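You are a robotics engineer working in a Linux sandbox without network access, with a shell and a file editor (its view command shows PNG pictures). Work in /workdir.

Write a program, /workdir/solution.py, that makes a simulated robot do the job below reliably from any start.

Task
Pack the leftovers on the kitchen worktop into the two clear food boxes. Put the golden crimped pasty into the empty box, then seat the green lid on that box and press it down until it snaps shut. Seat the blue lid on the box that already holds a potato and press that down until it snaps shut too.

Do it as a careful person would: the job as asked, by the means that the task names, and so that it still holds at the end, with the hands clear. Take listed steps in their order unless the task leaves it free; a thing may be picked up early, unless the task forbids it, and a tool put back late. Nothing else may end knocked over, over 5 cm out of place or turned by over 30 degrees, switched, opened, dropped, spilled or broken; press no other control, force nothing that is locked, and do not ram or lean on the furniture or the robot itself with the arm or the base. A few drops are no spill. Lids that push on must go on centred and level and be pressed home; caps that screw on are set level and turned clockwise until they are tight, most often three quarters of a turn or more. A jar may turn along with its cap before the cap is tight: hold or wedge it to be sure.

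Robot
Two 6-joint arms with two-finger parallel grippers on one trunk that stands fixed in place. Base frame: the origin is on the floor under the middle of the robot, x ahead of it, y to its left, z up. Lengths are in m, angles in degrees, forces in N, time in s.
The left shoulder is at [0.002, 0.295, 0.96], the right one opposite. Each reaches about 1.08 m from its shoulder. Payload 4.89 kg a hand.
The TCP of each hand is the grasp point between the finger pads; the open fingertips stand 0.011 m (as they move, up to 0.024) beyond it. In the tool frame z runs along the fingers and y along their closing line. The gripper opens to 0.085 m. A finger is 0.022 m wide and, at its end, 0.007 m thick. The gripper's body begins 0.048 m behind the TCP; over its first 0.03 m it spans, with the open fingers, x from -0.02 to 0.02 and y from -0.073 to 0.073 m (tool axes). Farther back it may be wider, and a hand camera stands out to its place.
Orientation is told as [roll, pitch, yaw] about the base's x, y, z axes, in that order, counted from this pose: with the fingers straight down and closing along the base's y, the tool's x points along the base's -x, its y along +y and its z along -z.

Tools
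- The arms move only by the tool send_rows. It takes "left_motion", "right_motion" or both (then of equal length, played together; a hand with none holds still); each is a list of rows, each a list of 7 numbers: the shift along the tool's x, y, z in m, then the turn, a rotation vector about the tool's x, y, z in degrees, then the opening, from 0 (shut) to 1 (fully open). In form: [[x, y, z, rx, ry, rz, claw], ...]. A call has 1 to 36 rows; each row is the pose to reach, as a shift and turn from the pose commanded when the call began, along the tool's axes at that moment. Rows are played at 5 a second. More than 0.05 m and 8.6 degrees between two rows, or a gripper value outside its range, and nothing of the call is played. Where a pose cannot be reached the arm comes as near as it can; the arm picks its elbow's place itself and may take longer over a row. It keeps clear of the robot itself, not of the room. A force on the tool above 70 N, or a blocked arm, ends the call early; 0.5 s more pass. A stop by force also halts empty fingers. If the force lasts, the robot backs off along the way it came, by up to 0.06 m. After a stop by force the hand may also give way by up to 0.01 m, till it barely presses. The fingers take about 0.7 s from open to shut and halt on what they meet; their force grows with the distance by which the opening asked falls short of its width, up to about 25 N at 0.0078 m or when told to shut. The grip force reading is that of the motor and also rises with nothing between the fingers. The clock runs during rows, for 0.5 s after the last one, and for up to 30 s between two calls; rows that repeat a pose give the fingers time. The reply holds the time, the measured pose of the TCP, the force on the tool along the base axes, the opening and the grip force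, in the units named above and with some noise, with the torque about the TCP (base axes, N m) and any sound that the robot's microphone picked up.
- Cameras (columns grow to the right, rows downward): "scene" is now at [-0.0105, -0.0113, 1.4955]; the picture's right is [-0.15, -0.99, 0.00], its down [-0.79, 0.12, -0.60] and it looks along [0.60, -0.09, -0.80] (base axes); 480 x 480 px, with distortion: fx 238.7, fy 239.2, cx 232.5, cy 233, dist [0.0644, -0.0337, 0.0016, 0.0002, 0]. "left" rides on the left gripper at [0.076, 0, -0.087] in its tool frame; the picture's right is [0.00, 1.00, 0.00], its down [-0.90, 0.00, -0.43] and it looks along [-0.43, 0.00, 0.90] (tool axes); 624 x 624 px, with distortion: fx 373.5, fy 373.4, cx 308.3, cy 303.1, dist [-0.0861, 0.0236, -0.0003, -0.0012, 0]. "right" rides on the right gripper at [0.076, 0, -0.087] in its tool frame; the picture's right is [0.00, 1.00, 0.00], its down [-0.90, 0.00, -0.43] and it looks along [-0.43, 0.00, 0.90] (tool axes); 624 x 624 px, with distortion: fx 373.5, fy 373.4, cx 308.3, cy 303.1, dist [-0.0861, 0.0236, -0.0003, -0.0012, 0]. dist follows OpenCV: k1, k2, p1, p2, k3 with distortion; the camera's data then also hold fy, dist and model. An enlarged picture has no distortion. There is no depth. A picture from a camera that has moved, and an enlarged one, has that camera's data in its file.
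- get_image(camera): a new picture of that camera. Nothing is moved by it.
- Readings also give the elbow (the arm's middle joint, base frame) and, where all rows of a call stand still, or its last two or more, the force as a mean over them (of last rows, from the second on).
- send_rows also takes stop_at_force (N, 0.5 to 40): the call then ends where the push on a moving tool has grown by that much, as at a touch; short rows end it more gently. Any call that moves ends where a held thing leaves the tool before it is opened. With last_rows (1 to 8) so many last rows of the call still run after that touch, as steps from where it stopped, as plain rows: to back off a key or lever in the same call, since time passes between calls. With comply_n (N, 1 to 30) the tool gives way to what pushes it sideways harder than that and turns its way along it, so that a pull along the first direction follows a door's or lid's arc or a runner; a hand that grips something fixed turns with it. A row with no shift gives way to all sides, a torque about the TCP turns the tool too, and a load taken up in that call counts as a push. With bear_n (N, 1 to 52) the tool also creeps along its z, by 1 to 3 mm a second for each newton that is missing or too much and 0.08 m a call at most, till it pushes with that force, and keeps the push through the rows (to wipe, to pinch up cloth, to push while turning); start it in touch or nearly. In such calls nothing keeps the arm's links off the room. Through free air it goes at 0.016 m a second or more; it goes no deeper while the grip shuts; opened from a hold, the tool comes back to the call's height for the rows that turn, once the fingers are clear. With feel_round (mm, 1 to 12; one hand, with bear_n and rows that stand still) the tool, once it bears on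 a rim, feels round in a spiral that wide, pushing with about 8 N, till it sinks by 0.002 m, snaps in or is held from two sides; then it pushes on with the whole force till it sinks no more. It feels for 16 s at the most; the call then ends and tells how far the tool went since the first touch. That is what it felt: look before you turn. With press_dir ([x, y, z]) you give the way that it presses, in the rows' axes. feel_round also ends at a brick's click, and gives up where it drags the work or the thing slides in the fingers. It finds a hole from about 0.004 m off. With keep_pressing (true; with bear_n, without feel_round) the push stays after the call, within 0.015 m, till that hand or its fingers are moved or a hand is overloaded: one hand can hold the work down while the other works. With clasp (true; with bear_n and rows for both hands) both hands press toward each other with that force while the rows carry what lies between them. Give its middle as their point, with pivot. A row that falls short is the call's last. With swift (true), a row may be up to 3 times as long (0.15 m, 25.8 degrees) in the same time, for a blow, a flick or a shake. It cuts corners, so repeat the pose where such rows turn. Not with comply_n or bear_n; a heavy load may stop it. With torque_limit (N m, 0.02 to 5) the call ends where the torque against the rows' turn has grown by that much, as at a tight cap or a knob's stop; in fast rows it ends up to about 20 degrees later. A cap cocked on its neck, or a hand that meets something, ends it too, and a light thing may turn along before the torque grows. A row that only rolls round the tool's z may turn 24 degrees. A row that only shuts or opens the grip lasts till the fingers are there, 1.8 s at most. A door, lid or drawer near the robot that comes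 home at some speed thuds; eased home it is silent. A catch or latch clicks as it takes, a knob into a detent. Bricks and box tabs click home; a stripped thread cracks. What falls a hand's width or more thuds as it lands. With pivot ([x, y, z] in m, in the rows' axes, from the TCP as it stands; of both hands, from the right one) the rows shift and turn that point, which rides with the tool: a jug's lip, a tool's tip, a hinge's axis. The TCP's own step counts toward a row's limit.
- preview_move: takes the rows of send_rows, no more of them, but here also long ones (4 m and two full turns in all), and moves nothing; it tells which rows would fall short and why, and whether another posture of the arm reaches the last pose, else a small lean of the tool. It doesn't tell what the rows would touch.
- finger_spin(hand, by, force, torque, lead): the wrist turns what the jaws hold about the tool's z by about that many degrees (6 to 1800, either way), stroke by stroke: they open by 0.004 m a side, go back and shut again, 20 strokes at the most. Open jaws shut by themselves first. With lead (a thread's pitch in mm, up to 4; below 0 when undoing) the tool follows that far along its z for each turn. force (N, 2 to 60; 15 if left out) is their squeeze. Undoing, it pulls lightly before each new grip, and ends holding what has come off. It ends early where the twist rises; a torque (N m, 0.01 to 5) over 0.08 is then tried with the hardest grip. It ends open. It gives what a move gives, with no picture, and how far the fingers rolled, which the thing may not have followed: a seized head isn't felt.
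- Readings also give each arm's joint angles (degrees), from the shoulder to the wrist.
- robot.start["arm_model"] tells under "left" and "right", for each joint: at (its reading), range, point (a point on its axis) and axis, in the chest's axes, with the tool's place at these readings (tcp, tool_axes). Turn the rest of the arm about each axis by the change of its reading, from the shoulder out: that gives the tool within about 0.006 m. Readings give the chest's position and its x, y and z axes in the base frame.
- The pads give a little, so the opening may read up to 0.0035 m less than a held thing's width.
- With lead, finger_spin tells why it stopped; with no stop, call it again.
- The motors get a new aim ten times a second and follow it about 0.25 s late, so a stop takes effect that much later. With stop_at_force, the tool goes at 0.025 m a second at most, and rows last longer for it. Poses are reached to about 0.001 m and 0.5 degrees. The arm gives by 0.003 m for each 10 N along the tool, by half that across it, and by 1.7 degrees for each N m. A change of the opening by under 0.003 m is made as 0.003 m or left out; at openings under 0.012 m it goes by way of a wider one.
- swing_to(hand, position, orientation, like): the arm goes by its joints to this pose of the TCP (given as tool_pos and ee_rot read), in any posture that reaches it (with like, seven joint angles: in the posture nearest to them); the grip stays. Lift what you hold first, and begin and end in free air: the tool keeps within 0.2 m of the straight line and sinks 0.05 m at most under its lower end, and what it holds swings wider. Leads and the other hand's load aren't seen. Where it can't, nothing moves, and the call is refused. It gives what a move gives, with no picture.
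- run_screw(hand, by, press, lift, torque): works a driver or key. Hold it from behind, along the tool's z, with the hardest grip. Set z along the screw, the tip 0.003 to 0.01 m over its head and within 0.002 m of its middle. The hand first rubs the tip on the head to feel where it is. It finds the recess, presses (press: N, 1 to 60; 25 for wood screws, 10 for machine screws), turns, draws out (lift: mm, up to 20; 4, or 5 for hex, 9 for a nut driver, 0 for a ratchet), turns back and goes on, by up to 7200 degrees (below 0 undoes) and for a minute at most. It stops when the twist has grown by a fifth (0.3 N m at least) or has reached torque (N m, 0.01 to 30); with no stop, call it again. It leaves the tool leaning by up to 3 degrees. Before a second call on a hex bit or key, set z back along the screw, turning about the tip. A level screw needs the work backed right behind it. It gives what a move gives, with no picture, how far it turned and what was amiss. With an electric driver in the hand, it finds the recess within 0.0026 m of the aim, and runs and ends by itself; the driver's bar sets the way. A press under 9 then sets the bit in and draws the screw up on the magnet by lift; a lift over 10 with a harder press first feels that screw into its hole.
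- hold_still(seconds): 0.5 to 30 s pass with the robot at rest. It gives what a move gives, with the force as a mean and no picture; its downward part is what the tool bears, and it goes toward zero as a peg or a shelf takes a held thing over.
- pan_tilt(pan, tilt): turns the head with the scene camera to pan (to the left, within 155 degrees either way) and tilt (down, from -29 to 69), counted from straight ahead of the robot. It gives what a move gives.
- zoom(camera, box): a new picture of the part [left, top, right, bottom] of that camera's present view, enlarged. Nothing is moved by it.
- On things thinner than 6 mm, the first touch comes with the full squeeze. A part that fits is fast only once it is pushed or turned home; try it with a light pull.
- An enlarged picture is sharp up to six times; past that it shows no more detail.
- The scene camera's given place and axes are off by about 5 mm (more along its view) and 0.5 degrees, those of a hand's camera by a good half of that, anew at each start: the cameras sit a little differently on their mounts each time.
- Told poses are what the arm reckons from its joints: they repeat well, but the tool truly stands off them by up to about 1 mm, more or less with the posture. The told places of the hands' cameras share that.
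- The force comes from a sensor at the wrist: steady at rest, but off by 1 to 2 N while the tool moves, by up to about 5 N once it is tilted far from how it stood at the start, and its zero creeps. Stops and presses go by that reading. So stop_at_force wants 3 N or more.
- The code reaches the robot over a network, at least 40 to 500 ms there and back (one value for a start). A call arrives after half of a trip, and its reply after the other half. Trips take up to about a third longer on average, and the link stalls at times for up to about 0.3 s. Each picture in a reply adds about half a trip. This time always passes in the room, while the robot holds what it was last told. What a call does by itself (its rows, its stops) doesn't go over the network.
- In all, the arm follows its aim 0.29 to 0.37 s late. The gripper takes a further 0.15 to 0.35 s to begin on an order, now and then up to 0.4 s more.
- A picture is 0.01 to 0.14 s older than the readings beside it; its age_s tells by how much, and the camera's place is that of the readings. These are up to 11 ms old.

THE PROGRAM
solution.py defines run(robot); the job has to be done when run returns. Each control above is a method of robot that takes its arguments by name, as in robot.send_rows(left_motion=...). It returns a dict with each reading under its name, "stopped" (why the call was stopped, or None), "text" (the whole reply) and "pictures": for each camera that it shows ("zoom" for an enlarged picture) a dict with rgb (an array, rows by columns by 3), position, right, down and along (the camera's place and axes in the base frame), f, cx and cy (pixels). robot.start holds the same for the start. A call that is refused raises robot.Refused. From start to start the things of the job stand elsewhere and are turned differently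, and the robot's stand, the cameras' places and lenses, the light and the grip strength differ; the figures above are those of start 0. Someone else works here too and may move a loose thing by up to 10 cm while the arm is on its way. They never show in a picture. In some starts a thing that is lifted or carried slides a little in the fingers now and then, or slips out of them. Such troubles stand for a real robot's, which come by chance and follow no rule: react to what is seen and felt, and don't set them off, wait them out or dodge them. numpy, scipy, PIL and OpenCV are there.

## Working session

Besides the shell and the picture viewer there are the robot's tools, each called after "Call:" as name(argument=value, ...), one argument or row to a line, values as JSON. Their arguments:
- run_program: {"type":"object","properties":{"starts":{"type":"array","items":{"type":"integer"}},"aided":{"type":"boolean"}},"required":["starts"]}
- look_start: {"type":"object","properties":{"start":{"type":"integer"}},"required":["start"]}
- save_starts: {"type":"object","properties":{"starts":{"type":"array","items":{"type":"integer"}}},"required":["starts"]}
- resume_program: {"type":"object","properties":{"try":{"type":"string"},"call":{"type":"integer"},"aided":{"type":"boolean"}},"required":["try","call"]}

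Start 0 reads:
t: 0.0
left_tool_pos: [0.366, 0.129, 1.26]
left_ee_rot: [-0.1, -0.1, 0.1]
left_wrist_force: [0.0, 0.0, 0.0]
left_moment: [0.0, 0.0, 0.0]
left_finger_gap: 0.0851
left_grasp_force: 0.1
left_joint angles: [25.0, -9.8, 0.0, 81.5, 71.9, 90.0, 25.1]
left_elbow: [-0.0091, 0.444, 1.3791]
right_tool_pos: [0.3366, -0.1933, 1.3027]
right_ee_rot: [0.0, -0.1, 0.0]
right_wrist_force: [0.0, 0.0, 0.0]
right_moment: [0.0, 0.0, 0.0]
right_finger_gap: 0.0851
right_grasp_force: 0.1
right_joint angles: [17.4, -16.2, 0.0, 79.5, 63.3, 90.0, 17.4]
right_elbow: [-0.0549, -0.4489, 1.3681]
chest position: [0.0, -0.0001, 0.9602]
chest axes: [[1.0, 0.0002, 0.0], [-0.0002, 1.0, 0.0], [0.0, 0.0, 1.0]]
head pan, tilt: [-8.6, 52.9]
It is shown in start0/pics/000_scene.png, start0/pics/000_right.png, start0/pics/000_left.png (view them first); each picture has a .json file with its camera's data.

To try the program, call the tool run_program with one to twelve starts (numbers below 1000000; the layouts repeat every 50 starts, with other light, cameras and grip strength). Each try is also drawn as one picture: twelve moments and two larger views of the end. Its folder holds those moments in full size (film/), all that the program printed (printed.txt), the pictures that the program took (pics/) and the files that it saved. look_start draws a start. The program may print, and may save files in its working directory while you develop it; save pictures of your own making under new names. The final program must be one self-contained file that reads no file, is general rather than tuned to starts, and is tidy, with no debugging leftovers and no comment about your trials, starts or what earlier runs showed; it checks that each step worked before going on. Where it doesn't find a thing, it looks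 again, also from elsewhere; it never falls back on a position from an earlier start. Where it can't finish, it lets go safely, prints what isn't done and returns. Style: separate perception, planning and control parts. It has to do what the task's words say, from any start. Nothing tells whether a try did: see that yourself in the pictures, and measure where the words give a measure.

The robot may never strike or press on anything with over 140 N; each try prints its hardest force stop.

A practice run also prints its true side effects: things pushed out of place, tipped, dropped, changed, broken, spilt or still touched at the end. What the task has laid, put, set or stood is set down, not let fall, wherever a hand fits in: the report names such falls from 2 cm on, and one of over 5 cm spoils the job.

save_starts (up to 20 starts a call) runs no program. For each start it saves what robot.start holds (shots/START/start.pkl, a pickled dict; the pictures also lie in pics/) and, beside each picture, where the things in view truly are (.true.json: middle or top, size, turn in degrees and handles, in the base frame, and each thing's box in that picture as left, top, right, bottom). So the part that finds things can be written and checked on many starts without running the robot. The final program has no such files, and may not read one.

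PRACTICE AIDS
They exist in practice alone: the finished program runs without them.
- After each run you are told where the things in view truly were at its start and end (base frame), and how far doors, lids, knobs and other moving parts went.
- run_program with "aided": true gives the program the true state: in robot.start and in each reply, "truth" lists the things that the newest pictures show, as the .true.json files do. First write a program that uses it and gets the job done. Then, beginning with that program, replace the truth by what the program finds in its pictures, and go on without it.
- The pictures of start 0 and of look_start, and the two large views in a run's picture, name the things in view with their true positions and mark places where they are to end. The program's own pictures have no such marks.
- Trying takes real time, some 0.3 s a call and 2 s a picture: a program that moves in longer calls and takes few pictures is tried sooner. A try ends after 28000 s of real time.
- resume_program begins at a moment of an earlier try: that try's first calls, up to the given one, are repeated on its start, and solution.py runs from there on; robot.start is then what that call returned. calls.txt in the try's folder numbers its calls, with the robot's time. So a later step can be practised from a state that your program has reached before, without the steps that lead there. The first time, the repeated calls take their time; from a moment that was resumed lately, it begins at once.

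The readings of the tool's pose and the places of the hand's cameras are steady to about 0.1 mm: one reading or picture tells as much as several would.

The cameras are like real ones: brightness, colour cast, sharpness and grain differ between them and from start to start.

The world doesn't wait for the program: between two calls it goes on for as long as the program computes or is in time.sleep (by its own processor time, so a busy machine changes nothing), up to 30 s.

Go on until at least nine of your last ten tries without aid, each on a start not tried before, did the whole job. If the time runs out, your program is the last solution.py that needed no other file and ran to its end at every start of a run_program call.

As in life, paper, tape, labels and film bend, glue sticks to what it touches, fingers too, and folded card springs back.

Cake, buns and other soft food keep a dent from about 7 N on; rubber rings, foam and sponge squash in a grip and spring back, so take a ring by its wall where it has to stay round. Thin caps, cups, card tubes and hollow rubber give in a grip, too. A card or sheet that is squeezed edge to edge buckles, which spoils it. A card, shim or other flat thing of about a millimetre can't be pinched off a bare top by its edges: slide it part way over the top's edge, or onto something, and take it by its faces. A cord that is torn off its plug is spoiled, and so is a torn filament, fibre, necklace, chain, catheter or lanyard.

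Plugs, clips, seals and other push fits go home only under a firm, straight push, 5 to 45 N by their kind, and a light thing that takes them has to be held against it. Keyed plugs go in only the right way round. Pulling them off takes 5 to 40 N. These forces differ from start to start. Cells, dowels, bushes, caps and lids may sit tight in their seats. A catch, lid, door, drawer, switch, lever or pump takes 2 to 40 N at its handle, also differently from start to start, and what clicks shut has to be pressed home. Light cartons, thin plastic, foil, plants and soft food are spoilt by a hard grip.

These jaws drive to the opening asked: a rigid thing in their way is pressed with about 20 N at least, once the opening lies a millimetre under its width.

```bash
cd /workdir; ls -laR . | head -50; cat start0/pics/*.json; nproc; free -g; python3 -V; pip list 2>/dev/null | head -50
```

```text
.:
total 16
drwxr-xr-x  4 agent agent 4096 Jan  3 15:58 .
drwxr-xr-x 22 root  root  4096 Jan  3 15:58 ..
drwxr-xr-x  2 agent agent 4096 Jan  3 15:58 pics
drwxr-xr-x  3 agent agent 4096 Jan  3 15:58 start0

./pics:
total 8
drwxr-xr-x 2 agent agent 4096 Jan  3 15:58 .
drwxr-xr-x 4 agent agent 4096 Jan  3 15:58 ..

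./start0:
total 12
drwxr-xr-x 3 agent agent 4096 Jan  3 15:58 .
drwxr-xr-x 4 agent agent 4096 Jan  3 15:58 ..
drwxr-xr-x 2 agent agent 4096 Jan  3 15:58 pics

./start0/pics:
total 1564
drwxr-xr-x 2 agent agent   4096 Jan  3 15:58 .
drwxr-xr-x 3 agent agent   4096 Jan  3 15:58 ..
-rw-r--r-- 1 agent agent    276 Jan  1  1970 000_left.json
-rw-r--r-- 1 agent agent 580434 Jan  1  1970 000_left.png
-rw-r--r-- 1 agent agent    278 Jan  1  1970 000_right.json
-rw-r--r-- 1 agent agent 621814 Jan  1  1970 000_right.png
-rw-r--r-- 1 agent agent    279 Jan  1  1970 000_scene.json
-rw-r--r-- 1 agent agent 376232 Jan  1  1970 000_scene.png
{"position": [0.2902, 0.1298, 1.3471], "right": [-0.0022, 1.0, -0.0013], "down": [0.9019, 0.0027, 0.4319], "along": [0.432, -0.0003, -0.9019], "f": 373.5, "cx": 308.3, "cy": 303.1, "fy": 373.4, "dist": [-0.0861, 0.0236, -0.0003, -0.0012, 0], "model": "radial", "age_s": 0.122}{"position": [0.2608, -0.1932, 1.3904], "right": [-0.0001, 1.0, -0.0003], "down": [0.9018, 0.0003, 0.4322], "along": [0.4322, -0.0002, -0.9018], "f": 373.5, "cx": 308.3, "cy": 303.1, "fy": 373.4, "dist": [-0.0861, 0.0236, -0.0003, -0.0012, 0], "model": "radial", "age_s": 0.129}{"position": [-0.0105, -0.0113, 1.4955], "right": [-0.1487, -0.9889, 0.0], "down": [-0.7886, 0.1186, -0.6033], "along": [0.5966, -0.0897, -0.7975], "f": 238.7, "cx": 232.5, "cy": 233.0, "fy": 239.2, "dist": [0.0644, -0.0337, 0.0016, 0.0002, 0], "model": "radial", "age_s": 0.113}2
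               total        used        free      shared  buff/cache   available
Mem:               3           0           3           0           0           3
Swap:              0           0           0
Python 3.13.15
```

View /workdir/start0/pics/000_scene.png

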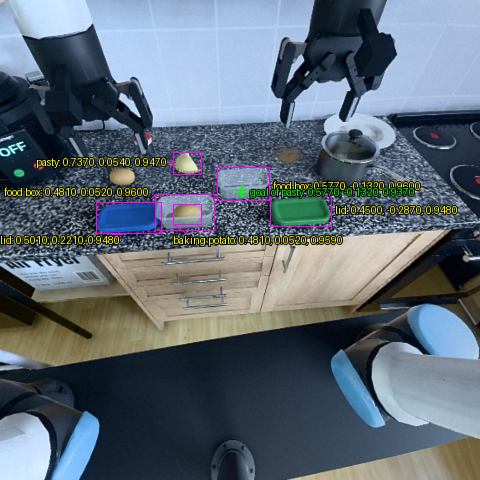

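View /workdir/start0/pics/000_right.png

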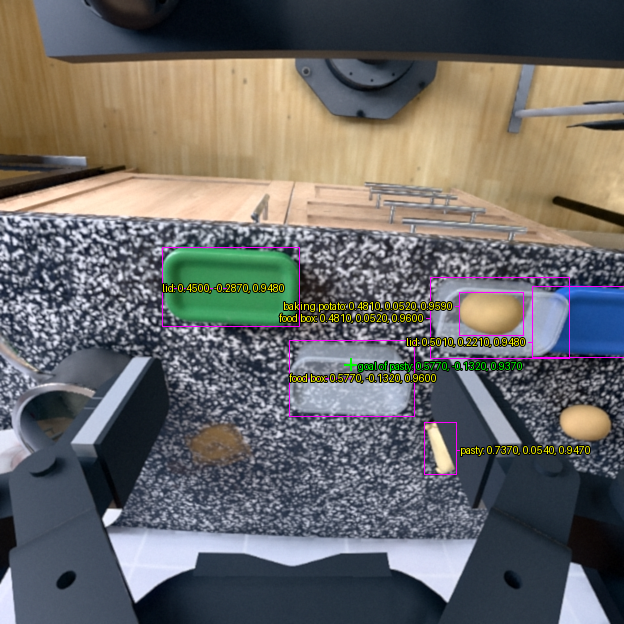

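View /workdir/start0/pics/000_left.png

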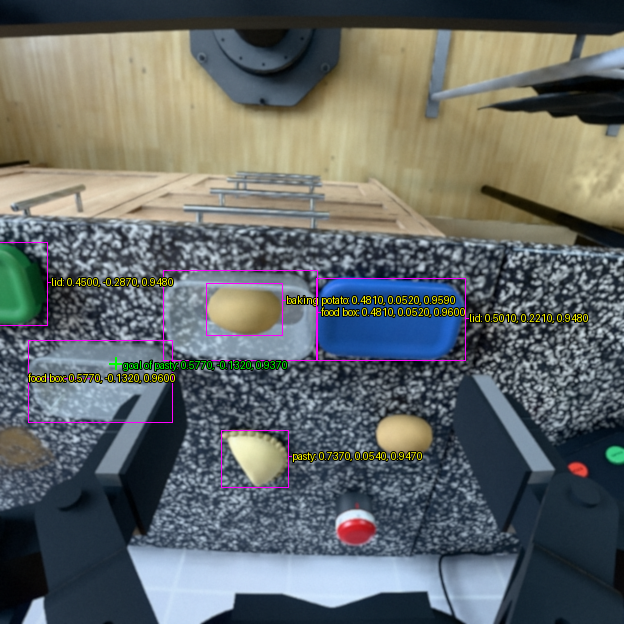

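Call:
save_starts(
  starts=[0,1,2,3,4,5,6,7,8,9,10,11,12,13,14,15,16,17,18,19],
)

```text
shots/0: start.pkl, pics/000_scene.true.json, pics/000_right.true.json, pics/000_left.true.json
shots/1: start.pkl, pics/000_scene.true.json, pics/000_right.true.json, pics/000_left.true.json
shots/2: start.pkl, pics/000_scene.true.json, pics/000_right.true.json, pics/000_left.true.json
shots/3: start.pkl, pics/000_scene.true.json, pics/000_right.true.json, pics/000_left.true.json
shots/4: start.pkl, pics/000_scene.true.json, pics/000_right.true.json, pics/000_left.true.json
shots/5: start.pkl, pics/000_scene.true.json, pics/000_right.true.json, pics/000_left.true.json
shots/6: start.pkl, pics/000_scene.true.json, pics/000_right.true.json, pics/000_left.true.json
shots/7: start.pkl, pics/000_scene.true.json, pics/000_right.true.json, pics/000_left.true.json
shots/8: start.pkl, pics/000_scene.true.json, pics/000_right.true.json, pics/000_left.true.json
shots/9: start.pkl, pics/000_scene.true.json, pics/000_right.true.json, pics/000_left.true.json
shots/10: start.pkl, pics/000_scene.true.json, pics/000_right.true.json, pics/000_left.true.json
shots/11: start.pkl, pics/000_scene.true.json, pics/000_right.true.json, pics/000_left.true.json
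shots/12: start.pkl, pics/000_scene.true.json, pics/000_right.true.json, pics/000_left.true.json
shots/13: start.pkl, pics/000_scene.true.json, pics/000_right.true.json, pics/000_left.true.json
shots/14: start.pkl, pics/000_scene.true.json, pics/000_right.true.json, pics/000_left.true.json
shots/15: start.pkl, pics/000_scene.true.json, pics/000_right.true.json, pics/000_left.true.json
shots/16: start.pkl, pics/000_scene.true.json, pics/000_right.true.json, pics/000_left.true.json
shots/17: start.pkl, pics/000_scene.true.json, pics/000_right.true.json, pics/000_left.true.json
shots/18: start.pkl, pics/000_scene.true.json, pics/000_right.true.json, pics/000_left.true.json
shots/19: start.pkl, pics/000_scene.true.json, pics/000_right.true.json, pics/000_left.true.json
```

```bash
cd /workdir; ls shots/0 shots/0/pics; cat shots/0/pics/000_left.true.json; echo; cat shots/0/pics/000_scene.true.json; python3 -c "
import pickle
d=pickle.load(open('shots/0/start.pkl','rb'))
for k,v in d.items():
    if k=='pictures':
        for c,p in v.items(): print(c,{a:(b if a!='rgb' else b.shape) for a,b in p.items()})
    else: print(k,':',v)
"; python3 -c "import cv2, scipy, numpy; print(cv2.__version__, scipy.__version__, numpy.__version__)"; python3 -c "import matplotlib; print(matplotlib.__version__)"; python3 -c "import sklearn"; python3 -c "import torch"; which gcc g++ cc
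```

```text
shots/0:
pics
start.pkl

shots/0/pics:
000_left.json
000_left.png
000_left.true.json
000_right.json
000_right.png
000_right.true.json
000_scene.json
000_scene.png
000_scene.true.json
{"time_s": 0.0, "things": [{"name": "pasty", "centre": [0.737, 0.054, 0.947], "size": [0.119, 0.071, 0.035], "yaw": 20.0, "tilt": 0, "foot_top_z": [0.93, 0.965], "box": [221, 430, 288, 487]}, {"name": "food box", "centre": [0.577, -0.132, 0.96], "size": [0.162, 0.09, 0.061], "yaw": -94.0, "tilt": 0, "foot_top_z": [0.93, 0.991], "box": [28, 340, 172, 422]}, {"name": "food box", "centre": [0.481, 0.052, 0.96], "size": [0.162, 0.09, 0.061], "yaw": -94.0, "tilt": 0, "foot_top_z": [0.93, 0.991], "box": [163, 270, 317, 360]}, {"name": "baking potato", "centre": [0.481, 0.052, 0.959], "size": [0.085, 0.06, 0.05], "yaw": -94.0, "tilt": 0, "foot_top_z": [0.934, 0.984], "box": [206, 283, 282, 335]}, {"name": "lid", "centre": [0.501, 0.221, 0.948], "size": [0.17, 0.098, 0.017], "yaw": -94.0, "tilt": 0, "foot_top_z": [0.94, 0.957], "box": [316, 278, 465, 360]}, {"name": "lid", "centre": [0.45, -0.287, 0.948], "size": [0.17, 0.098, 0.017], "yaw": -94.0, "tilt": 0, "foot_top_z": [0.94, 0.957], "box": [-25, 242, 47, 325]}]}
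{"time_s": 0.0, "things": [{"name": "pasty", "centre": [0.737, 0.054, 0.947], "size": [0.119, 0.071, 0.035], "yaw": 20.0, "tilt": 0, "foot_top_z": [0.93, 0.965], "box": [173, 152, 201, 174]}, {"name": "food box", "centre": [0.577, -0.132, 0.96], "size": [0.162, 0.09, 0.061], "yaw": -94.0, "tilt": 0, "foot_top_z": [0.93, 0.991], "box": [217, 167, 269, 200]}, {"name": "food box", "centre": [0.481, 0.052, 0.96], "size": [0.162, 0.09, 0.061], "yaw": -94.0, "tilt": 0, "foot_top_z": [0.93, 0.991], "box": [155, 194, 214, 230]}, {"name": "baking potato", "centre": [0.481, 0.052, 0.959], "size": [0.085, 0.06, 0.05], "yaw": -94.0, "tilt": 0, "foot_top_z": [0.934, 0.984], "box": [173, 204, 201, 224]}, {"name": "lid", "centre": [0.501, 0.221, 0.948], "size": [0.17, 0.098, 0.017], "yaw": -94.0, "tilt": 0, "foot_top_z": [0.94, 0.957], "box": [96, 202, 161, 233]}, {"name": "lid", "centre": [0.45, -0.287, 0.948], "size": [0.17, 0.098, 0.017], "yaw": -94.0, "tilt": 0, "foot_top_z": [0.94, 0.957], "box": [270, 196, 331, 226]}]}stopped : None
text : t: 0.0
left_tool_pos: [0.366, 0.129, 1.26]
left_ee_rot: [-0.1, -0.1, 0.1]
left_wrist_force: [0.0, 0.0, 0.0]
left_moment: [0.0, 0.0, 0.0]
left_finger_gap: 0.0851
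left_grasp_force: 0.1
left_joint angles: [25.0, -9.8, 0.0, 81.5, 71.9, 90.0, 25.1]
left_elbow: [-0.0091, 0.444, 1.3791]
right_tool_pos: [0.3366, -0.1933, 1.3027]
right_ee_rot: [0.0, -0.1, 0.0]
right_wrist_force: [0.0, 0.0, 0.0]
right_moment: [0.0, 0.0, 0.0]
right_finger_gap: 0.0851
right_grasp_force: 0.1
right_joint angles: [17.4, -16.2, 0.0, 79.5, 63.3, 90.0, 17.4]
right_elbow: [-0.0549, -0.4489, 1.3681]
chest position: [0.0, -0.0001, 0.9602]
chest axes: [[1.0, 0.0002, 0.0], [-0.0002, 1.0, 0.0], [0.0, 0.0, 1.0]]
head pan, tilt: [-8.6, 52.9]
t : 0.0
left_tool_pos : [0.366, 0.129, 1.26]
left_ee_rot : [-0.1, -0.1, 0.1]
left_wrist_force : [0.0, 0.0, 0.0]
left_moment : [0.0, 0.0, 0.0]
left_finger_gap : 0.0851
left_grasp_force : 0.1
left_joint angles : [25.0, -9.8, 0.0, 81.5, 71.9, 90.0, 25.1]
left_elbow : [-0.0091, 0.444, 1.3791]
right_tool_pos : [0.3366, -0.1933, 1.3027]
right_ee_rot : [0.0, -0.1, 0.0]
right_wrist_force : [0.0, 0.0, 0.0]
right_moment : [0.0, 0.0, 0.0]
right_finger_gap : 0.0851
right_grasp_force : 0.1
right_joint angles : [17.4, -16.2, 0.0, 79.5, 63.3, 90.0, 17.4]
right_elbow : [-0.0549, -0.4489, 1.3681]
chest position : [0.0, -0.0001, 0.9602]
chest axes : [[1.0, 0.0002, 0.0], [-0.0002, 1.0, 0.0], [0.0, 0.0, 1.0]]
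head pan, tilt : [-8.6, 52.9]
scene {'position': array([-0.0105, -0.0113,  1.4955]), 'right': array([-0.1487, -0.9889,  0.    ]), 'down': array([-0.7886,  0.1186, -0.6033]), 'along': array([ 0.5966, -0.0897, -0.7975]), 'f': 238.7, 'cx': 232.5, 'cy': 233.0, 'fy': 239.2, 'dist': array([ 0.0644, -0.0337,  0.0016,  0.0002,  0.    ]), 'model': 'radial', 'age_s': 0.113, 'rgb': (480, 480, 3)}
right {'position': array([ 0.2608, -0.1932,  1.3904]), 'right': array([-1.e-04,  1.e+00, -3.e-04]), 'down': array([9.018e-01, 3.000e-04, 4.322e-01]), 'along': array([ 4.322e-01, -2.000e-04, -9.018e-01]), 'f': 373.5, 'cx': 308.3, 'cy': 303.1, 'fy': 373.4, 'dist': array([-0.0861,  0.0236, -0.0003, -0.0012,  0.    ]), 'model': 'radial', 'age_s': 0.129, 'rgb': (624, 624, 3)}
left {'position': array([0.2902, 0.1298, 1.3471]), 'right': array([-0.0022,  1.    , -0.0013]), 'down': array([0.9019, 0.0027, 0.4319]), 'along': array([ 4.320e-01, -3.000e-04, -9.019e-01]), 'f': 373.5, 'cx': 308.3, 'cy': 303.1, 'fy': 373.4, 'dist': array([-0.0861,  0.0236, -0.0003, -0.0012,  0.    ]), 'model': 'radial', 'age_s': 0.122, 'rgb': (624, 624, 3)}
arm_model : {'left': {'at': [25.02, -9.8, 0.0, 81.53, 71.87, 89.96, 25.1], 'range': [[-170.0, 170.0], [-95.0, 112.0], [0.0, 0.0], [2.0, 164.0], [-66.0, 273.0], [-170.0, 170.0], [-175.0, 175.0]], 'point': [[0.06, 0.42, 0.0], [0.0016, 0.2949, 0.0], [0.0016, 0.2949, 0.0], [-0.0085, 0.4442, 0.4188], [0.3288, 0.2868, 0.5417], [0.2751, 0.1717, 0.5417], [0.3659, 0.1293, 0.4419]], 'axis': [[0.0, 0.0, -1.0], [0.4229, 0.9062, 0.0], [0.0, 0.0, 0.0], [0.4229, 0.9062, 0.0], [-0.4229, -0.9062, 0.0], [0.9062, -0.4229, 0.0024], [-0.0018, 0.0016, 1.0]], 'slides': [False, False, False, False, False, False, False], 'tcp': [0.3662, 0.129, 0.2998], 'tool_axes': [[-1.0, -0.0014, -0.0018], [-0.0014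, 1.0, -0.0016], [0.0018, -0.0016, -1.0]]}, 'right': {'at': [17.39, -16.23, 0.0, 79.46, 63.33, 90.04, 17.43], 'range': [[-170.0, 170.0], [-95.0, 112.0], [0.0, 0.0], [2.0, 164.0], [-66.0, 273.0], [-170.0, 170.0], [-175.0, 175.0]], 'point': [[0.06, -0.42, 0.0], [0.0188, -0.2883, 0.0], [0.0188, -0.2883, 0.0], [-0.0555, -0.4488, 0.4081], [0.2785, -0.3442, 0.5847], [0.2406, -0.223, 0.5847], [0.3362, -0.1932, 0.4848]], 'axis': [[0.0, 0.0, 1.0], [-0.2989, 0.9543, 0.0], [0.0, 0.0, 0.0], [-0.2989, 0.9543, 0.0], [0.2989, -0.9543, 0.0], [-0.9543, -0.2989, -0.0019], [0.002, -0.0001, -1.0]], 'slides': [False, False, False, False, False, False, False], 'tcp': [0.3365, -0.1932, 0.3428], 'tool_axes': [[-1.0, 0.0007, -0.002], [0.0007, 1.0, -0.0001], [0.002, -0.0001, -1.0]]}}
4.12.0 1.16.1 2.3.5Traceback (most recent call last):
  File "<string>", line 1, in <module>
    import matplotlib; print(matplotlib.__version__)
    ^^^^^^^^^^^^^^^^^
ModuleNotFoundError: No module named 'matplotlib'
Traceback (most recent call last):
  File "<string>", line 1, in <module>
    import sklearn
ModuleNotFoundError: No module named 'sklearn'
Traceback (most recent call last):
  File "<string>", line 1, in <module>
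    import torch
ModuleNotFoundError: No module named 'torch'
which: no gcc in (/usr/local/sbin:/usr/local/bin:/usr/sbin:/usr/bin:/sbin:/bin)
which: no g++ in (/usr/local/sbin:/usr/local/bin:/usr/sbin:/usr/bin:/sbin:/bin)
which: no cc in (/usr/local/sbin:/usr/local/bin:/usr/sbin:/usr/bin:/sbin:/bin)
```

```bash
cd /workdir; mkdir -p dev view; cat > dev/montage.py <<'E'
import sys, cv2, numpy as np
def montage(files, cols, size, out, labels=None):
    ims=[]
    for i,f in enumerate(files):
        im=cv2.imread(f) if isinstance(f,str) else f
        s=size/max(im.shape[:2])
        im=cv2.resize(im,None,fx=s,fy=s,interpolation=cv2.INTER_AREA if s<1 else cv2.INTER_CUBIC)
        if labels: cv2.putText(im,str(labels[i]),(4,18),0,0.6,(0,255,255),2)
        ims.append(im)
    h=max(i.shape[0] for i in ims); w=max(i.shape[1] for i in ims)
    rows=(len(ims)+cols-1)//cols
    M=np.zeros((rows*h,cols*w,3),np.uint8)
    for k,im in enumerate(ims):
        r,c=divmod(k,cols); M[r*h:r*h+im.shape[0],c*w:c*w+im.shape[1]]=im
    cv2.imwrite(out,M)
if __name__=='__main__':
    montage(sys.argv[4:],int(sys.argv[2]),int(sys.argv[3]),sys.argv[1],[f.split('/')[-1][:-4] for f in sys.argv[4:]])
E
python3 - <<'E'
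import sys; sys.path.insert(0,'dev')
from montage import *
import json,pickle
ims=[cv2.imread(f'shots/{s}/pics/000_scene.png')[60:330] for s in range(20)]
montage(ims[:12],3,560,'view/m1.png',list(range(12)))
montage(ims[12:],3,560,'view/m2.png',list(range(12,20)))
for s in range(20):
    T={}
    for c in ['scene','left','right']:
        for t in json.load(open(f'shots/{s}/pics/000_{c}.true.json'))['things']:
            T[(t['name'],tuple(t['centre']))]=t
    d=pickle.load(open(f'shots/{s}/start.pkl','rb'))
    print(s,d['left_tool_pos'],d['right_tool_pos'],d['head pan, tilt'],d['chest position'])
    for t in T.values(): print('   ',t['name'],t['centre'],t['size'],t['yaw'],t['tilt'],t['foot_top_z'])
E
```

```text
0 [0.366, 0.129, 1.26] [0.3366, -0.1933, 1.3027] [-8.6, 52.9] [0.0, -0.0001, 0.9602]
    pasty [0.737, 0.054, 0.947] [0.119, 0.071, 0.035] 20.0 0 [0.93, 0.965]
    food box [0.577, -0.132, 0.96] [0.162, 0.09, 0.061] -94.0 0 [0.93, 0.991]
    food box [0.481, 0.052, 0.96] [0.162, 0.09, 0.061] -94.0 0 [0.93, 0.991]
    baking potato [0.481, 0.052, 0.959] [0.085, 0.06, 0.05] -94.0 0 [0.934, 0.984]
    lid [0.501, 0.221, 0.948] [0.17, 0.098, 0.017] -94.0 0 [0.94, 0.957]
    lid [0.45, -0.287, 0.948] [0.17, 0.098, 0.017] -94.0 0 [0.94, 0.957]
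1 [0.3408, 0.1855, 1.3003] [0.4319, -0.1982, 1.2652] [12.6, 33.9] [0.0001, -0.0001, 0.9599]
    pasty [0.882, 0.101, 0.947] [0.119, 0.071, 0.035] -93.0 0 [0.93, 0.965]
    food box [0.678, -0.041, 0.96] [0.162, 0.09, 0.061] 69.0 0 [0.93, 0.991]
    food box [0.483, 0.136, 0.96] [0.162, 0.09, 0.061] -87.0 0 [0.93, 0.991]
    lid [0.489, -0.204, 0.948] [0.17, 0.098, 0.017] -87.0 0 [0.94, 0.957]
    baking potato [0.483, 0.136, 0.959] [0.085, 0.06, 0.05] -87.0 0 [0.934, 0.984]
    lid [0.484, 0.307, 0.948] [0.17, 0.098, 0.017] -87.0 0 [0.94, 0.957]
    saucepan lid [0.696, -0.392, 1.045] [0.18, 0.18, 0.058] -147.0 0 [1.016, 1.075]
    saucepan [0.626, -0.437, 0.979] [0.344, 0.178, 0.097] -147.0 0 [0.93, 1.027]
2 [0.5283, 0.3763, 1.2304] [0.4438, -0.1662, 1.2557] [10.2, 45.4] [-0.0001, 0.0001, 0.96]
    pasty [0.831, 0.144, 0.947] [0.119, 0.071, 0.035] 78.0 0 [0.93, 0.965]
    food box [0.655, 0.049, 0.96] [0.162, 0.09, 0.061] -118.0 0 [0.93, 0.991]
    food box [0.512, 0.144, 0.96] [0.162, 0.09, 0.061] -92.0 0 [0.93, 0.991]
    lid [0.529, 0.313, 0.948] [0.17, 0.098, 0.017] -92.0 0 [0.94, 0.957]Traceback (most recent call last):
  File "<stdin>", line 14, in <module>
KeyError: 'size'
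```

View /workdir/view/m1.png

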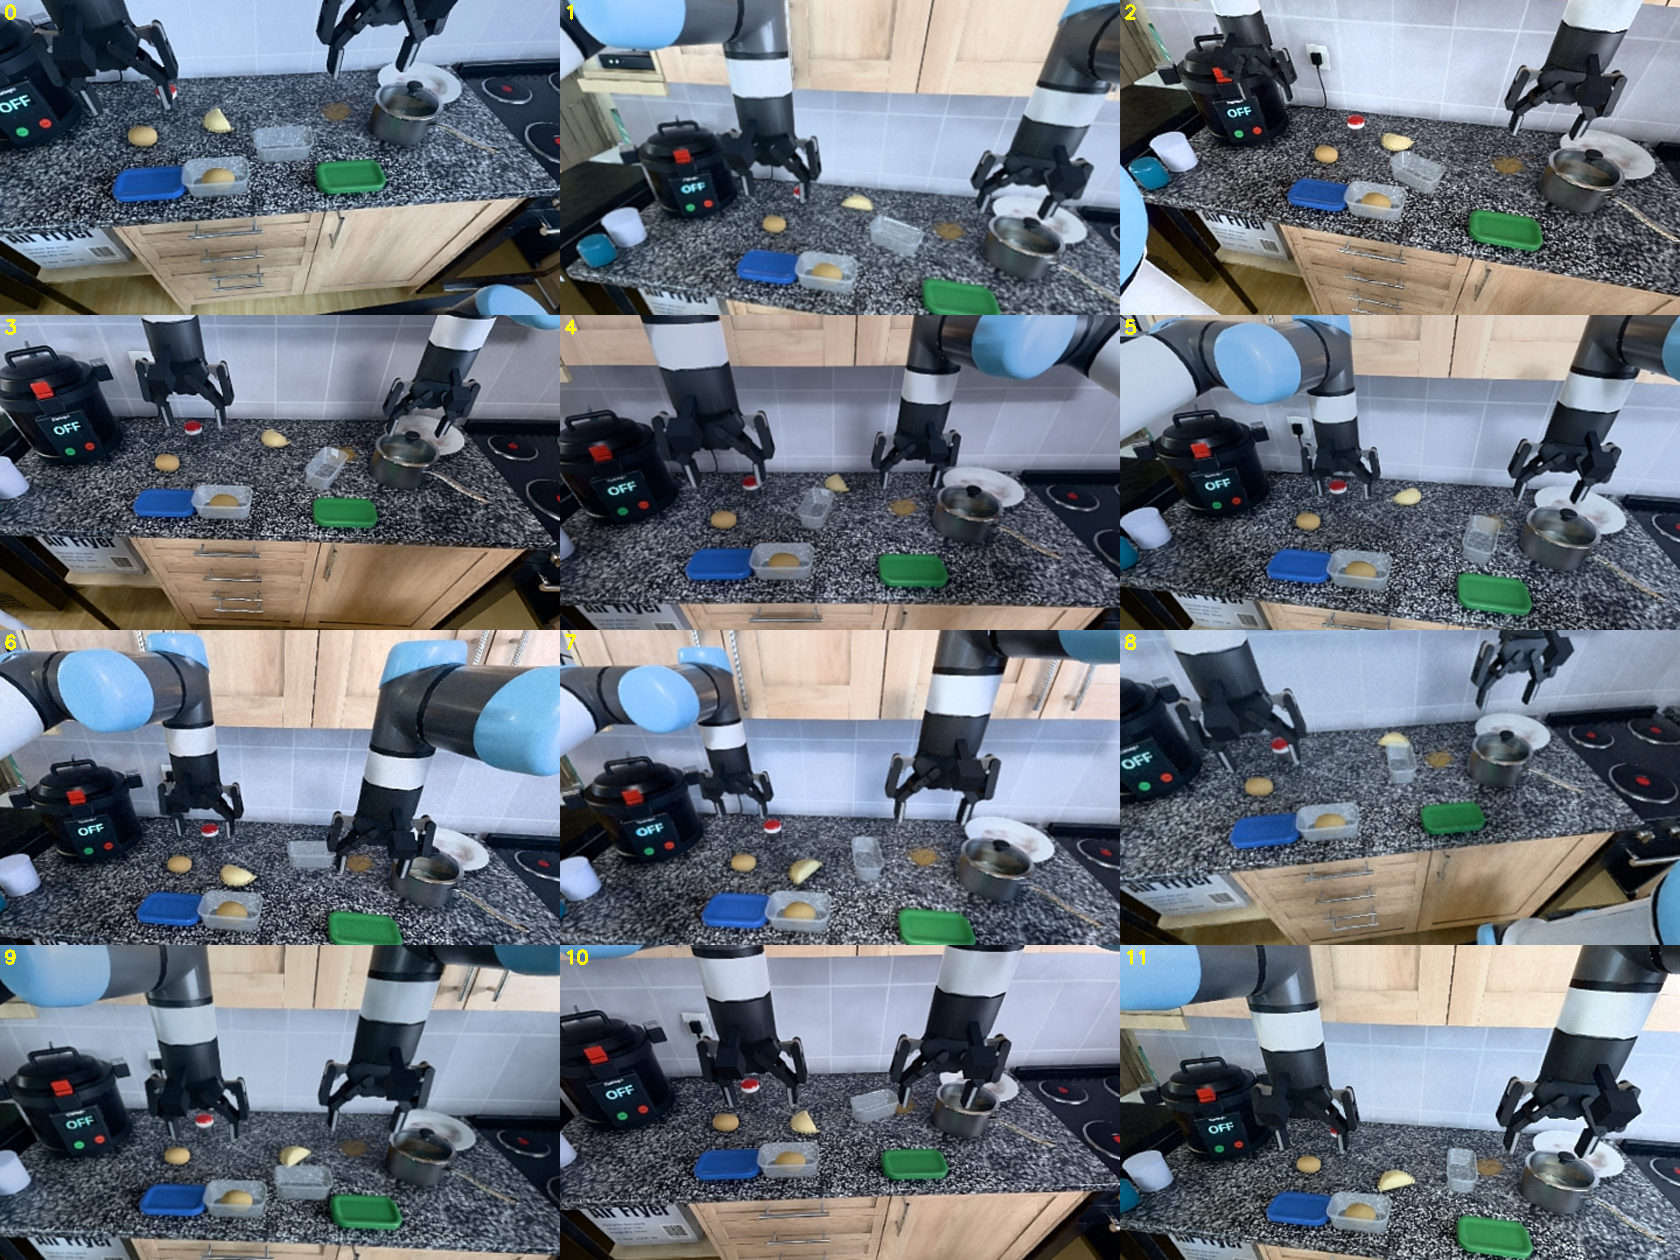

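View /workdir/view/m2.png

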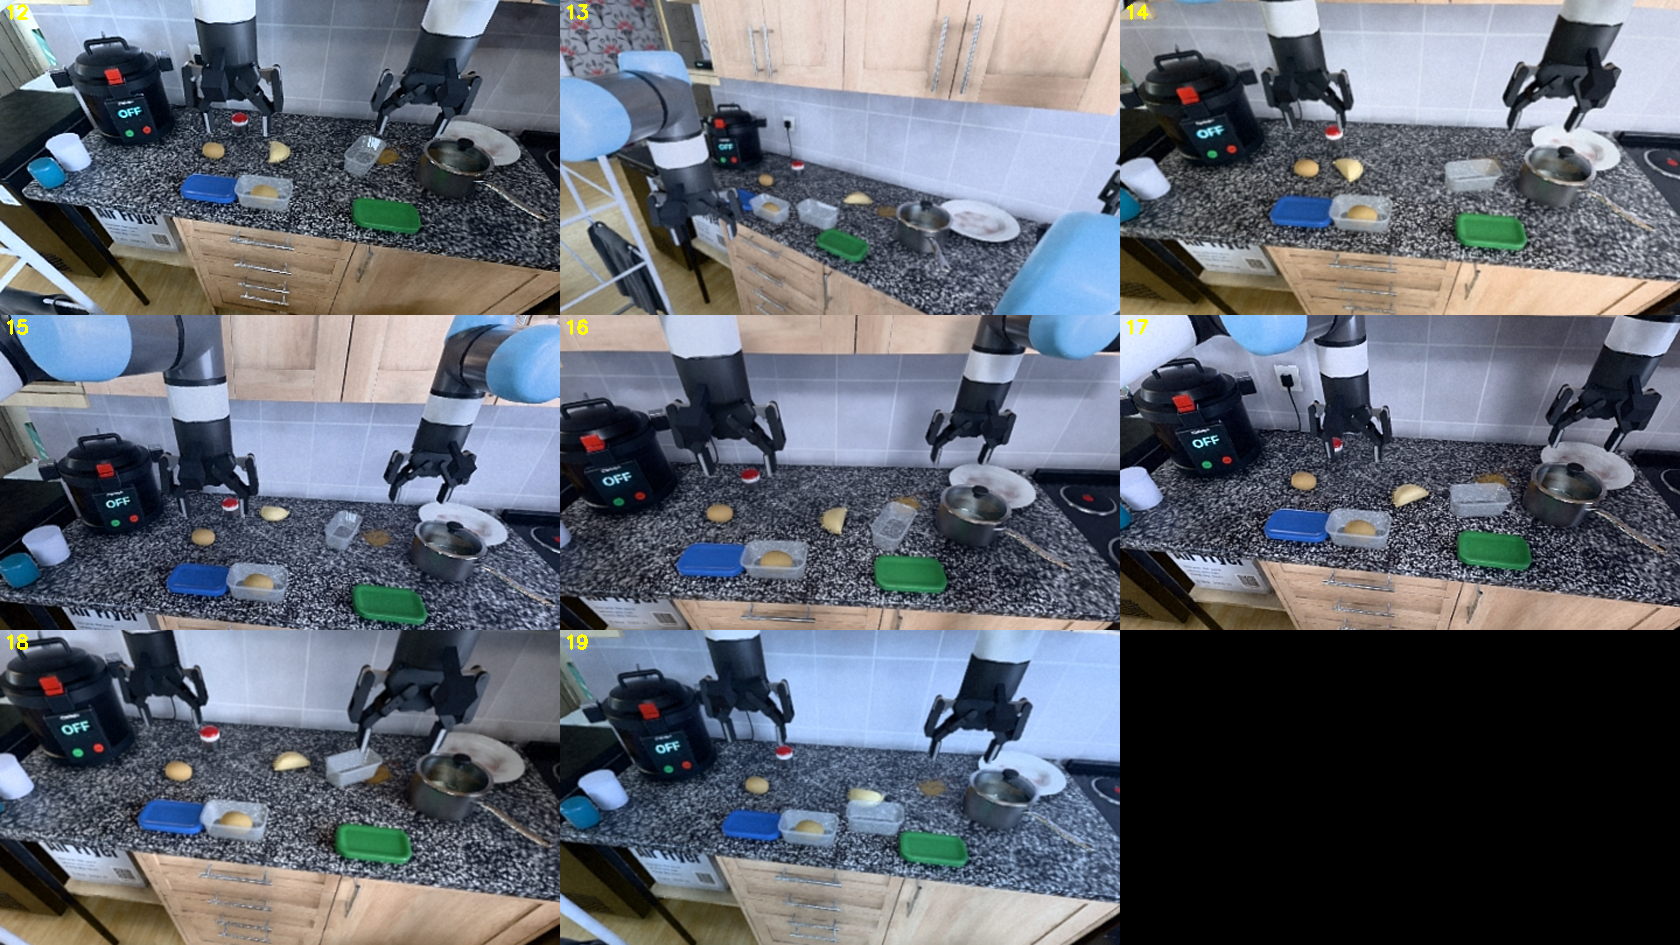

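```bash
cd /workdir; python3 - <<'E'
import json,pickle
for s in range(20):
    T={}
    for c in ['scene','left','right']:
        for t in json.load(open(f'shots/{s}/pics/000_{c}.true.json'))['things']:
            T[(t['name'],tuple(t.get('centre',[0])))]=t
    d=pickle.load(open(f'shots/{s}/start.pkl','rb'))
    print(s,d['left_tool_pos'],d['right_tool_pos'],d['head pan, tilt'])
    print('    ','; '.join(f"{t['name'][:6]} {t['centre'][0]:.3f} {t['centre'][1]:.3f} {t['yaw']:.0f}" for t in T.values() if 'size' in t))
    for t in T.values():
        if 'size' not in t: print('       ',t)
    print('    ',set((t['name'],tuple(t['size']),tuple(t['foot_top_z'])) for t in T.values() if 'size' in t and t['name'] in('pasty','lid','food box')) if s in (1,5,13) else '')
E
```

```text
0 [0.366, 0.129, 1.26] [0.3366, -0.1933, 1.3027] [-8.6, 52.9]
     pasty 0.737 0.054 20; food b 0.577 -0.132 -94; food b 0.481 0.052 -94; baking 0.481 0.052 -94; lid 0.501 0.221 -94; lid 0.450 -0.287 -94
     
1 [0.3408, 0.1855, 1.3003] [0.4319, -0.1982, 1.2652] [12.6, 33.9]
     pasty 0.882 0.101 -93; food b 0.678 -0.041 69; food b 0.483 0.136 -87; lid 0.489 -0.204 -87; baking 0.483 0.136 -87; lid 0.484 0.307 -87; saucep 0.696 -0.392 -147; saucep 0.626 -0.437 -147
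     {('lid', (0.17, 0.098, 0.017), (0.94, 0.957)), ('pasty', (0.119, 0.071, 0.035), (0.93, 0.965)), ('food box', (0.162, 0.09, 0.061), (0.93, 0.991))}
2 [0.5283, 0.3763, 1.2304] [0.4438, -0.1662, 1.2557] [10.2, 45.4]
     pasty 0.831 0.144 78; food b 0.655 0.049 -118; food b 0.512 0.144 -92; lid 0.529 0.313 -92; lid 0.488 -0.196 -92; baking 0.711 0.356 -92; baking 0.512 0.144 -92; saucep 0.677 -0.402 -152; saucep 0.604 -0.441 -152
        {'name': 'pressure cooker lid catch', 'centre': [0.716, 0.616, 1.181], 'handles': [[0.709, 0.612, 1.195]], 'moves': 'slides', 'axis': [0.84, 0.54, 0.0], 'now': 0.0, 'shut_open': [0.0, 0.02]}
        {'name': 'pressure cooker stop button', 'centre': [0.74, 0.599, 0.995], 'handles': [[0.738, 0.597, 0.995]], 'moves': 'slides', 'axis': [0.84, 0.54, 0.0], 'now': -0.0, 'shut_open': [0.0, 0.003]}
        {'name': 'pressure cooker start button', 'centre': [0.71, 0.646, 0.995], 'handles': [[0.708, 0.644, 0.995]], 'moves': 'slides', 'axis': [0.84, 0.54, 0.0], 'now': -0.0, 'shut_open': [0.0, 0.003]}
        {'name': 'dial', 'centre': [0.889, 0.299, 0.978], 'moves': 'turns', 'axis': [0.0, 0.0, -1.0], 'pivot': [0.889, 0.299, 0.969], 'now': 0.0, 'shut_open': [0.0, 355.0]}
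     
3 [0.4366, 0.1846, 1.2565] [0.5083, -0.2349, 1.2108] [4.6, 48.5]
     pasty 0.887 0.083 47; food b 0.697 -0.105 -28; food b 0.521 0.190 -87; lid 0.526 -0.150 -87; saucep 0.731 -0.340 -147; baking 0.521 0.190 -87; saucep 0.661 -0.384 -147; lid 0.523 0.360 -87
     
4 [0.364, 0.1355, 1.3066] [0.4428, -0.1694, 1.242] [-2.6, 38.9]
     pasty 0.919 -0.053 17; food b 0.734 0.015 162; food b 0.502 0.104 -93; lid 0.475 -0.235 -93; baking 0.502 0.104 -93; saucep 0.662 -0.444 -153; lid 0.521 0.273 -93; saucep 0.588 -0.481 -153
     
5 [0.4484, 0.1546, 1.2195] [0.4225, -0.217, 1.2569] [6.5, 38.4]
     pasty 0.847 0.034 132; food b 0.621 -0.190 163; food b 0.461 0.142 -91; baking 0.461 0.142 -91; lid 0.443 -0.198 -91; lid 0.475 0.312 -91; saucep 0.635 -0.401 -151; baking 0.656 0.357 -91; saucep 0.562 -0.441 -151
     {('lid', (0.17, 0.098, 0.017), (0.94, 0.957)), ('pasty', (0.119, 0.071, 0.035), (0.93, 0.965)), ('food box', (0.162, 0.09, 0.061), (0.93, 0.991))}
6 [0.4399, 0.1778, 1.2561] [0.3702, -0.1158, 1.2447] [5.6, 32.0]
     pasty 0.667 0.193 66; food b 0.778 -0.051 -85; food b 0.508 0.165 -91; baking 0.508 0.165 -91; lid 0.494 -0.175 -91; lid 0.520 0.335 -91
     
7 [0.4995, 0.2548, 1.2232] [0.3713, -0.1126, 1.3058] [4.2, 34.9]
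     pasty 0.629 0.164 -34; food b 0.667 -0.043 6; food b 0.441 0.135 -90; lid 0.451 0.305 -90; baking 0.441 0.135 -90; baking 0.631 0.355 -90; lid 0.430 -0.205 -90; kitche 0.811 0.304 -90
        {'name': 'pressure cooker lid catch', 'centre': [0.627, 0.615, 1.181], 'handles': [[0.62, 0.611, 1.195]], 'moves': 'slides', 'axis': [0.82, 0.57, 0.0], 'now': 0.0, 'shut_open': [0.0, 0.02]}
        {'name': 'dial', 'centre': [0.811, 0.304, 0.978], 'moves': 'turns', 'axis': [0.0, 0.0, -1.0], 'pivot': [0.811, 0.304, 0.969], 'now': 0.0, 'shut_open': [0.0, 355.0]}
        {'name': 'pressure cooker stop button', 'centre': [0.652, 0.599, 0.995], 'handles': [[0.649, 0.597, 0.995]], 'moves': 'slides', 'axis': [0.82, 0.57, 0.0], 'now': -0.0, 'shut_open': [0.0, 0.003]}
        {'name': 'top north units drawer', 'centre': [0.603, 0.131, 0.805], 'handles': [[0.358, 0.132, 0.823]], 'moves': 'slides', 'axis': [-1.0, 0.0, 0.0], 'now': 0.0, 'shut_open': [0.0, 0.475], 'box': [408, 168, 542, 181]}
     
8 [0.3769, 0.0923, 1.252] [0.4437, -0.3424, 1.2666] [-13.3, 49.9]
     pasty 0.889 -0.242 -114; food b 0.712 -0.218 -7; food b 0.496 0.035 -96; lid 0.452 -0.302 -96; baking 0.496 0.035 -96; saucep 0.628 -0.519 -156; lid 0.522 0.203 -96; saucep 0.553 -0.553 -156
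     
9 [0.3657, 0.1305, 1.2664] [0.3683, -0.1207, 1.2942] [3.0, 37.0]
     pasty 0.728 -0.030 -42; food b 0.571 -0.060 -89; food b 0.498 0.119 -89; baking 0.498 0.119 -89; lid 0.494 -0.221 -89; lid 0.505 0.289 -89
     
10 [0.3666, 0.1273, 1.2633] [0.361, -0.1416, 1.2693] [1.2, 44.0]
     pasty 0.709 0.126 25; food b 0.775 -0.117 -65; food b 0.518 0.136 -86; baking 0.518 0.136 -86; lid 0.529 -0.204 -86; lid 0.517 0.306 -86
     
11 [0.351, 0.1649, 1.2802] [0.347, -0.1737, 1.3032] [6.0, 35.2]
     pasty 0.665 0.068 -64; food b 0.700 -0.143 175; food b 0.493 0.140 -92; baking 0.493 0.140 -92; lid 0.472 -0.200 -92; lid 0.509 0.309 -92
     
12 [0.3729, 0.1087, 1.2723] [0.437, -0.1843, 1.2491] [6.4, 46.6]
     pasty 0.771 0.072 -174; food b 0.747 -0.213 -31; food b 0.531 0.094 -93; lid 0.502 -0.245 -93; baking 0.531 0.094 -93; lid 0.551 0.263 -93; saucep 0.688 -0.454 -153
     
13 [0.4461, 0.1616, 1.2151] [0.3668, -0.6312, 1.2372] [-7.8, 31.1]
     pasty 1.017 -0.273 -102; food b 0.874 -0.082 -132; food b 0.943 0.098 -132
        {'name': 'cooker front left knob', 'centre': [0.263, -0.543, 0.857], 'handles': [[0.263, -0.543, 0.857]], 'moves': 'turns', 'axis': [-0.74, 0.67, 0.0], 'pivot': [0.273, -0.552, 0.857], 'now': 180.0, 'shut_open': [180.0, 0.0], 'box': [369, 89, 403, 123]}
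        {'name': 'cooker back left knob', 'centre': [0.194, -0.62, 0.857], 'handles': [[0.194, -0.62, 0.857]], 'moves': 'turns', 'axis': [-0.74, 0.67, 0.0], 'pivot': [0.204, -0.629, 0.857], 'now': 180.0, 'shut_open': [180.0, 0.0], 'box': [299, 13, 333, 54]}
     {('pasty', (0.119, 0.071, 0.035), (0.93, 0.965)), ('food box', (0.162, 0.09, 0.061), (0.93, 0.991))}
14 [0.4379, 0.1817, 1.2452] [0.4223, -0.2161, 1.266] [4.1, 46.5]
     pasty 0.684 0.197 -141; food b 0.636 -0.190 101; food b 0.460 0.124 -92; baking 0.460 0.124 -92; lid 0.439 -0.215 -92; lid 0.475 0.294 -92; saucep 0.630 -0.419 -152; baking 0.656 0.339 -92; saucep 0.557 -0.459 -152
     
15 [0.3759, 0.0973, 1.2855] [0.4809, -0.289, 1.2527] [1.0, 34.2]
     pasty 0.880 0.008 76; food b 0.754 -0.238 -31; food b 0.509 0.041 -96; lid 0.465 -0.296 -96; saucep 0.642 -0.513 -156; baking 0.509 0.041 -96; lid 0.536 0.209 -96; saucep 0.566 -0.547 -156
     
16 [0.3545, 0.1578, 1.2962] [0.5081, -0.2366, 1.2295] [2.1, 41.7]
     pasty 0.640 0.026 -9; food b 0.587 -0.153 -31; food b 0.450 0.166 -91; saucep 0.624 -0.377 -151; lid 0.432 -0.173 -91; saucep 0.551 -0.417 -151; baking 0.450 0.166 -91; lid 0.464 0.336 -91
     
17 [0.449, 0.1539, 1.2046] [0.4971, -0.2589, 1.2358] [8.9, 45.8]
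     pasty 0.657 0.065 -51; food b 0.627 -0.143 -78; food b 0.465 0.167 -88; baking 0.465 0.167 -88; saucep 0.669 -0.365 -148; lid 0.466 -0.173 -88; lid 0.470 0.337 -88; saucep 0.599 -0.409 -148; baking 0.648 0.393 -88
        {'name': 'top north units drawer', 'centre': [0.627, 0.168, 0.805], 'handles': [[0.382, 0.161, 0.823]], 'moves': 'slides', 'axis': [-1.0, -0.03, 0.0], 'now': 0.0, 'shut_open': [0.0, 0.475]}
     
18 [0.5189, 0.2105, 1.2156] [0.3542, -0.1584, 1.2766] [1.8, 49.4]
     pasty 0.794 -0.029 -74; food b 0.727 -0.216 115; food b 0.493 0.110 -96; lid 0.521 0.278 -96; baking 0.493 0.110 -96; baking 0.705 0.309 -96; lid 0.448 -0.227 -96; kitche 0.879 0.240 -96
        {'name': 'pressure cooker lid catch', 'centre': [0.727, 0.568, 1.181], 'handles': [[0.72, 0.564, 1.195]], 'moves': 'slides', 'axis': [0.87, 0.49, 0.0], 'now': 0.0, 'shut_open': [0.0, 0.02]}
        {'name': 'dial', 'centre': [0.879, 0.24, 0.978], 'moves': 'turns', 'axis': [0.0, 0.0, -1.0], 'pivot': [0.879, 0.24, 0.969], 'now': 0.0, 'shut_open': [0.0, 355.0]}
        {'name': 'top north units drawer', 'centre': [0.654, 0.09, 0.805], 'handles': [[0.411, 0.115, 0.823]], 'moves': 'slides', 'axis': [-0.99, 0.1, 0.0], 'now': 0.0, 'shut_open': [0.0, 0.475], 'box': [426, 216, 555, 245]}
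     
19 [0.4276, 0.2052, 1.2696] [0.4443, -0.166, 1.2501] [7.2, 46.4]
     pasty 0.679 -0.009 80; food b 0.569 -0.041 -91; food b 0.501 0.140 -91; lid 0.487 -0.200 -91; baking 0.501 0.140 -91; lid 0.513 0.310 -91; saucep 0.681 -0.401 -151; saucep 0.609 -0.442 -151; baking 0.694 0.357 -91
     
```

Call:
look_start(
  start=13,
)

```text
t: 0.0
left_tool_pos: [0.4461, 0.1616, 1.2151]
left_ee_rot: [0.0, 0.0, 0.0]
left_wrist_force: [0.0, 0.0, 0.0]
left_moment: [0.0, 0.0, 0.0]
left_finger_gap: 0.0851
left_grasp_force: 0.1
left_joint angles: [17.0, -5.4, 0.0, 84.5, 79.0, 90.0, 17.0]
left_elbow: [0.0202, 0.4249, 1.3829]
right_tool_pos: [0.3668, -0.6312, 1.2372]
right_ee_rot: [0.0, 0.0, 0.0]
right_wrist_force: [0.0, 0.0, 0.0]
right_moment: [0.0, 0.0, 0.0]
right_finger_gap: 0.0851
right_grasp_force: 0.1
right_joint angles: [-55.6, -17.4, 0.0, 90.6, 73.1, 90.0, -55.6]
right_elbow: [-0.0061, -0.3111, 1.3651]
chest position: [-0.0001, -0.0, 0.9599]
chest axes: [[1.0, -0.0003, 0.0], [0.0003, 1.0, 0.0], [0.0, 0.0, 1.0]]
head pan, tilt: [-7.8, 31.1]
pictures: runs/002_start13/pics/000_scene.png, runs/002_start13/pics/000_right.png, runs/002_start13/pics/000_left.png
```

```bash
cd /workdir; python3 dev/montage.py view/m1.png 3 624 runs/002_start13/pics/000_scene.png runs/002_start13/pics/000_left.png runs/002_start13/pics/000_right.png; cat shots/13/pics/000_scene.true.json
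```

```text
{"time_s": 0.0, "things": [{"name": "pasty", "centre": [1.017, -0.273, 0.947], "size": [0.119, 0.071, 0.035], "yaw": -102.0, "tilt": 0, "foot_top_z": [0.93, 0.965], "box": [243, 224, 267, 235]}, {"name": "food box", "centre": [0.874, -0.082, 0.96], "size": [0.162, 0.09, 0.061], "yaw": -132.0, "tilt": 0, "foot_top_z": [0.93, 0.991], "box": [202, 230, 239, 257]}, {"name": "food box", "centre": [0.943, 0.098, 0.96], "size": [0.162, 0.09, 0.061], "yaw": -132.0, "tilt": 0, "foot_top_z": [0.93, 0.991], "box": [162, 226, 198, 252]}, {"name": "cooker front left knob", "centre": [0.263, -0.543, 0.857], "handles": [[0.263, -0.543, 0.857]], "moves": "turns", "axis": [-0.74, 0.67, 0.0], "pivot": [0.273, -0.552, 0.857], "now": 180.0, "shut_open": [180.0, 0.0]}, {"name": "cooker back left knob", "centre": [0.194, -0.62, 0.857], "handles": [[0.194, -0.62, 0.857]], "moves": "turns", "axis": [-0.74, 0.67, 0.0], "pivot": [0.204, -0.629, 0.857], "now": 180.0, "shut_open": [180.0, 0.0]}]}
```

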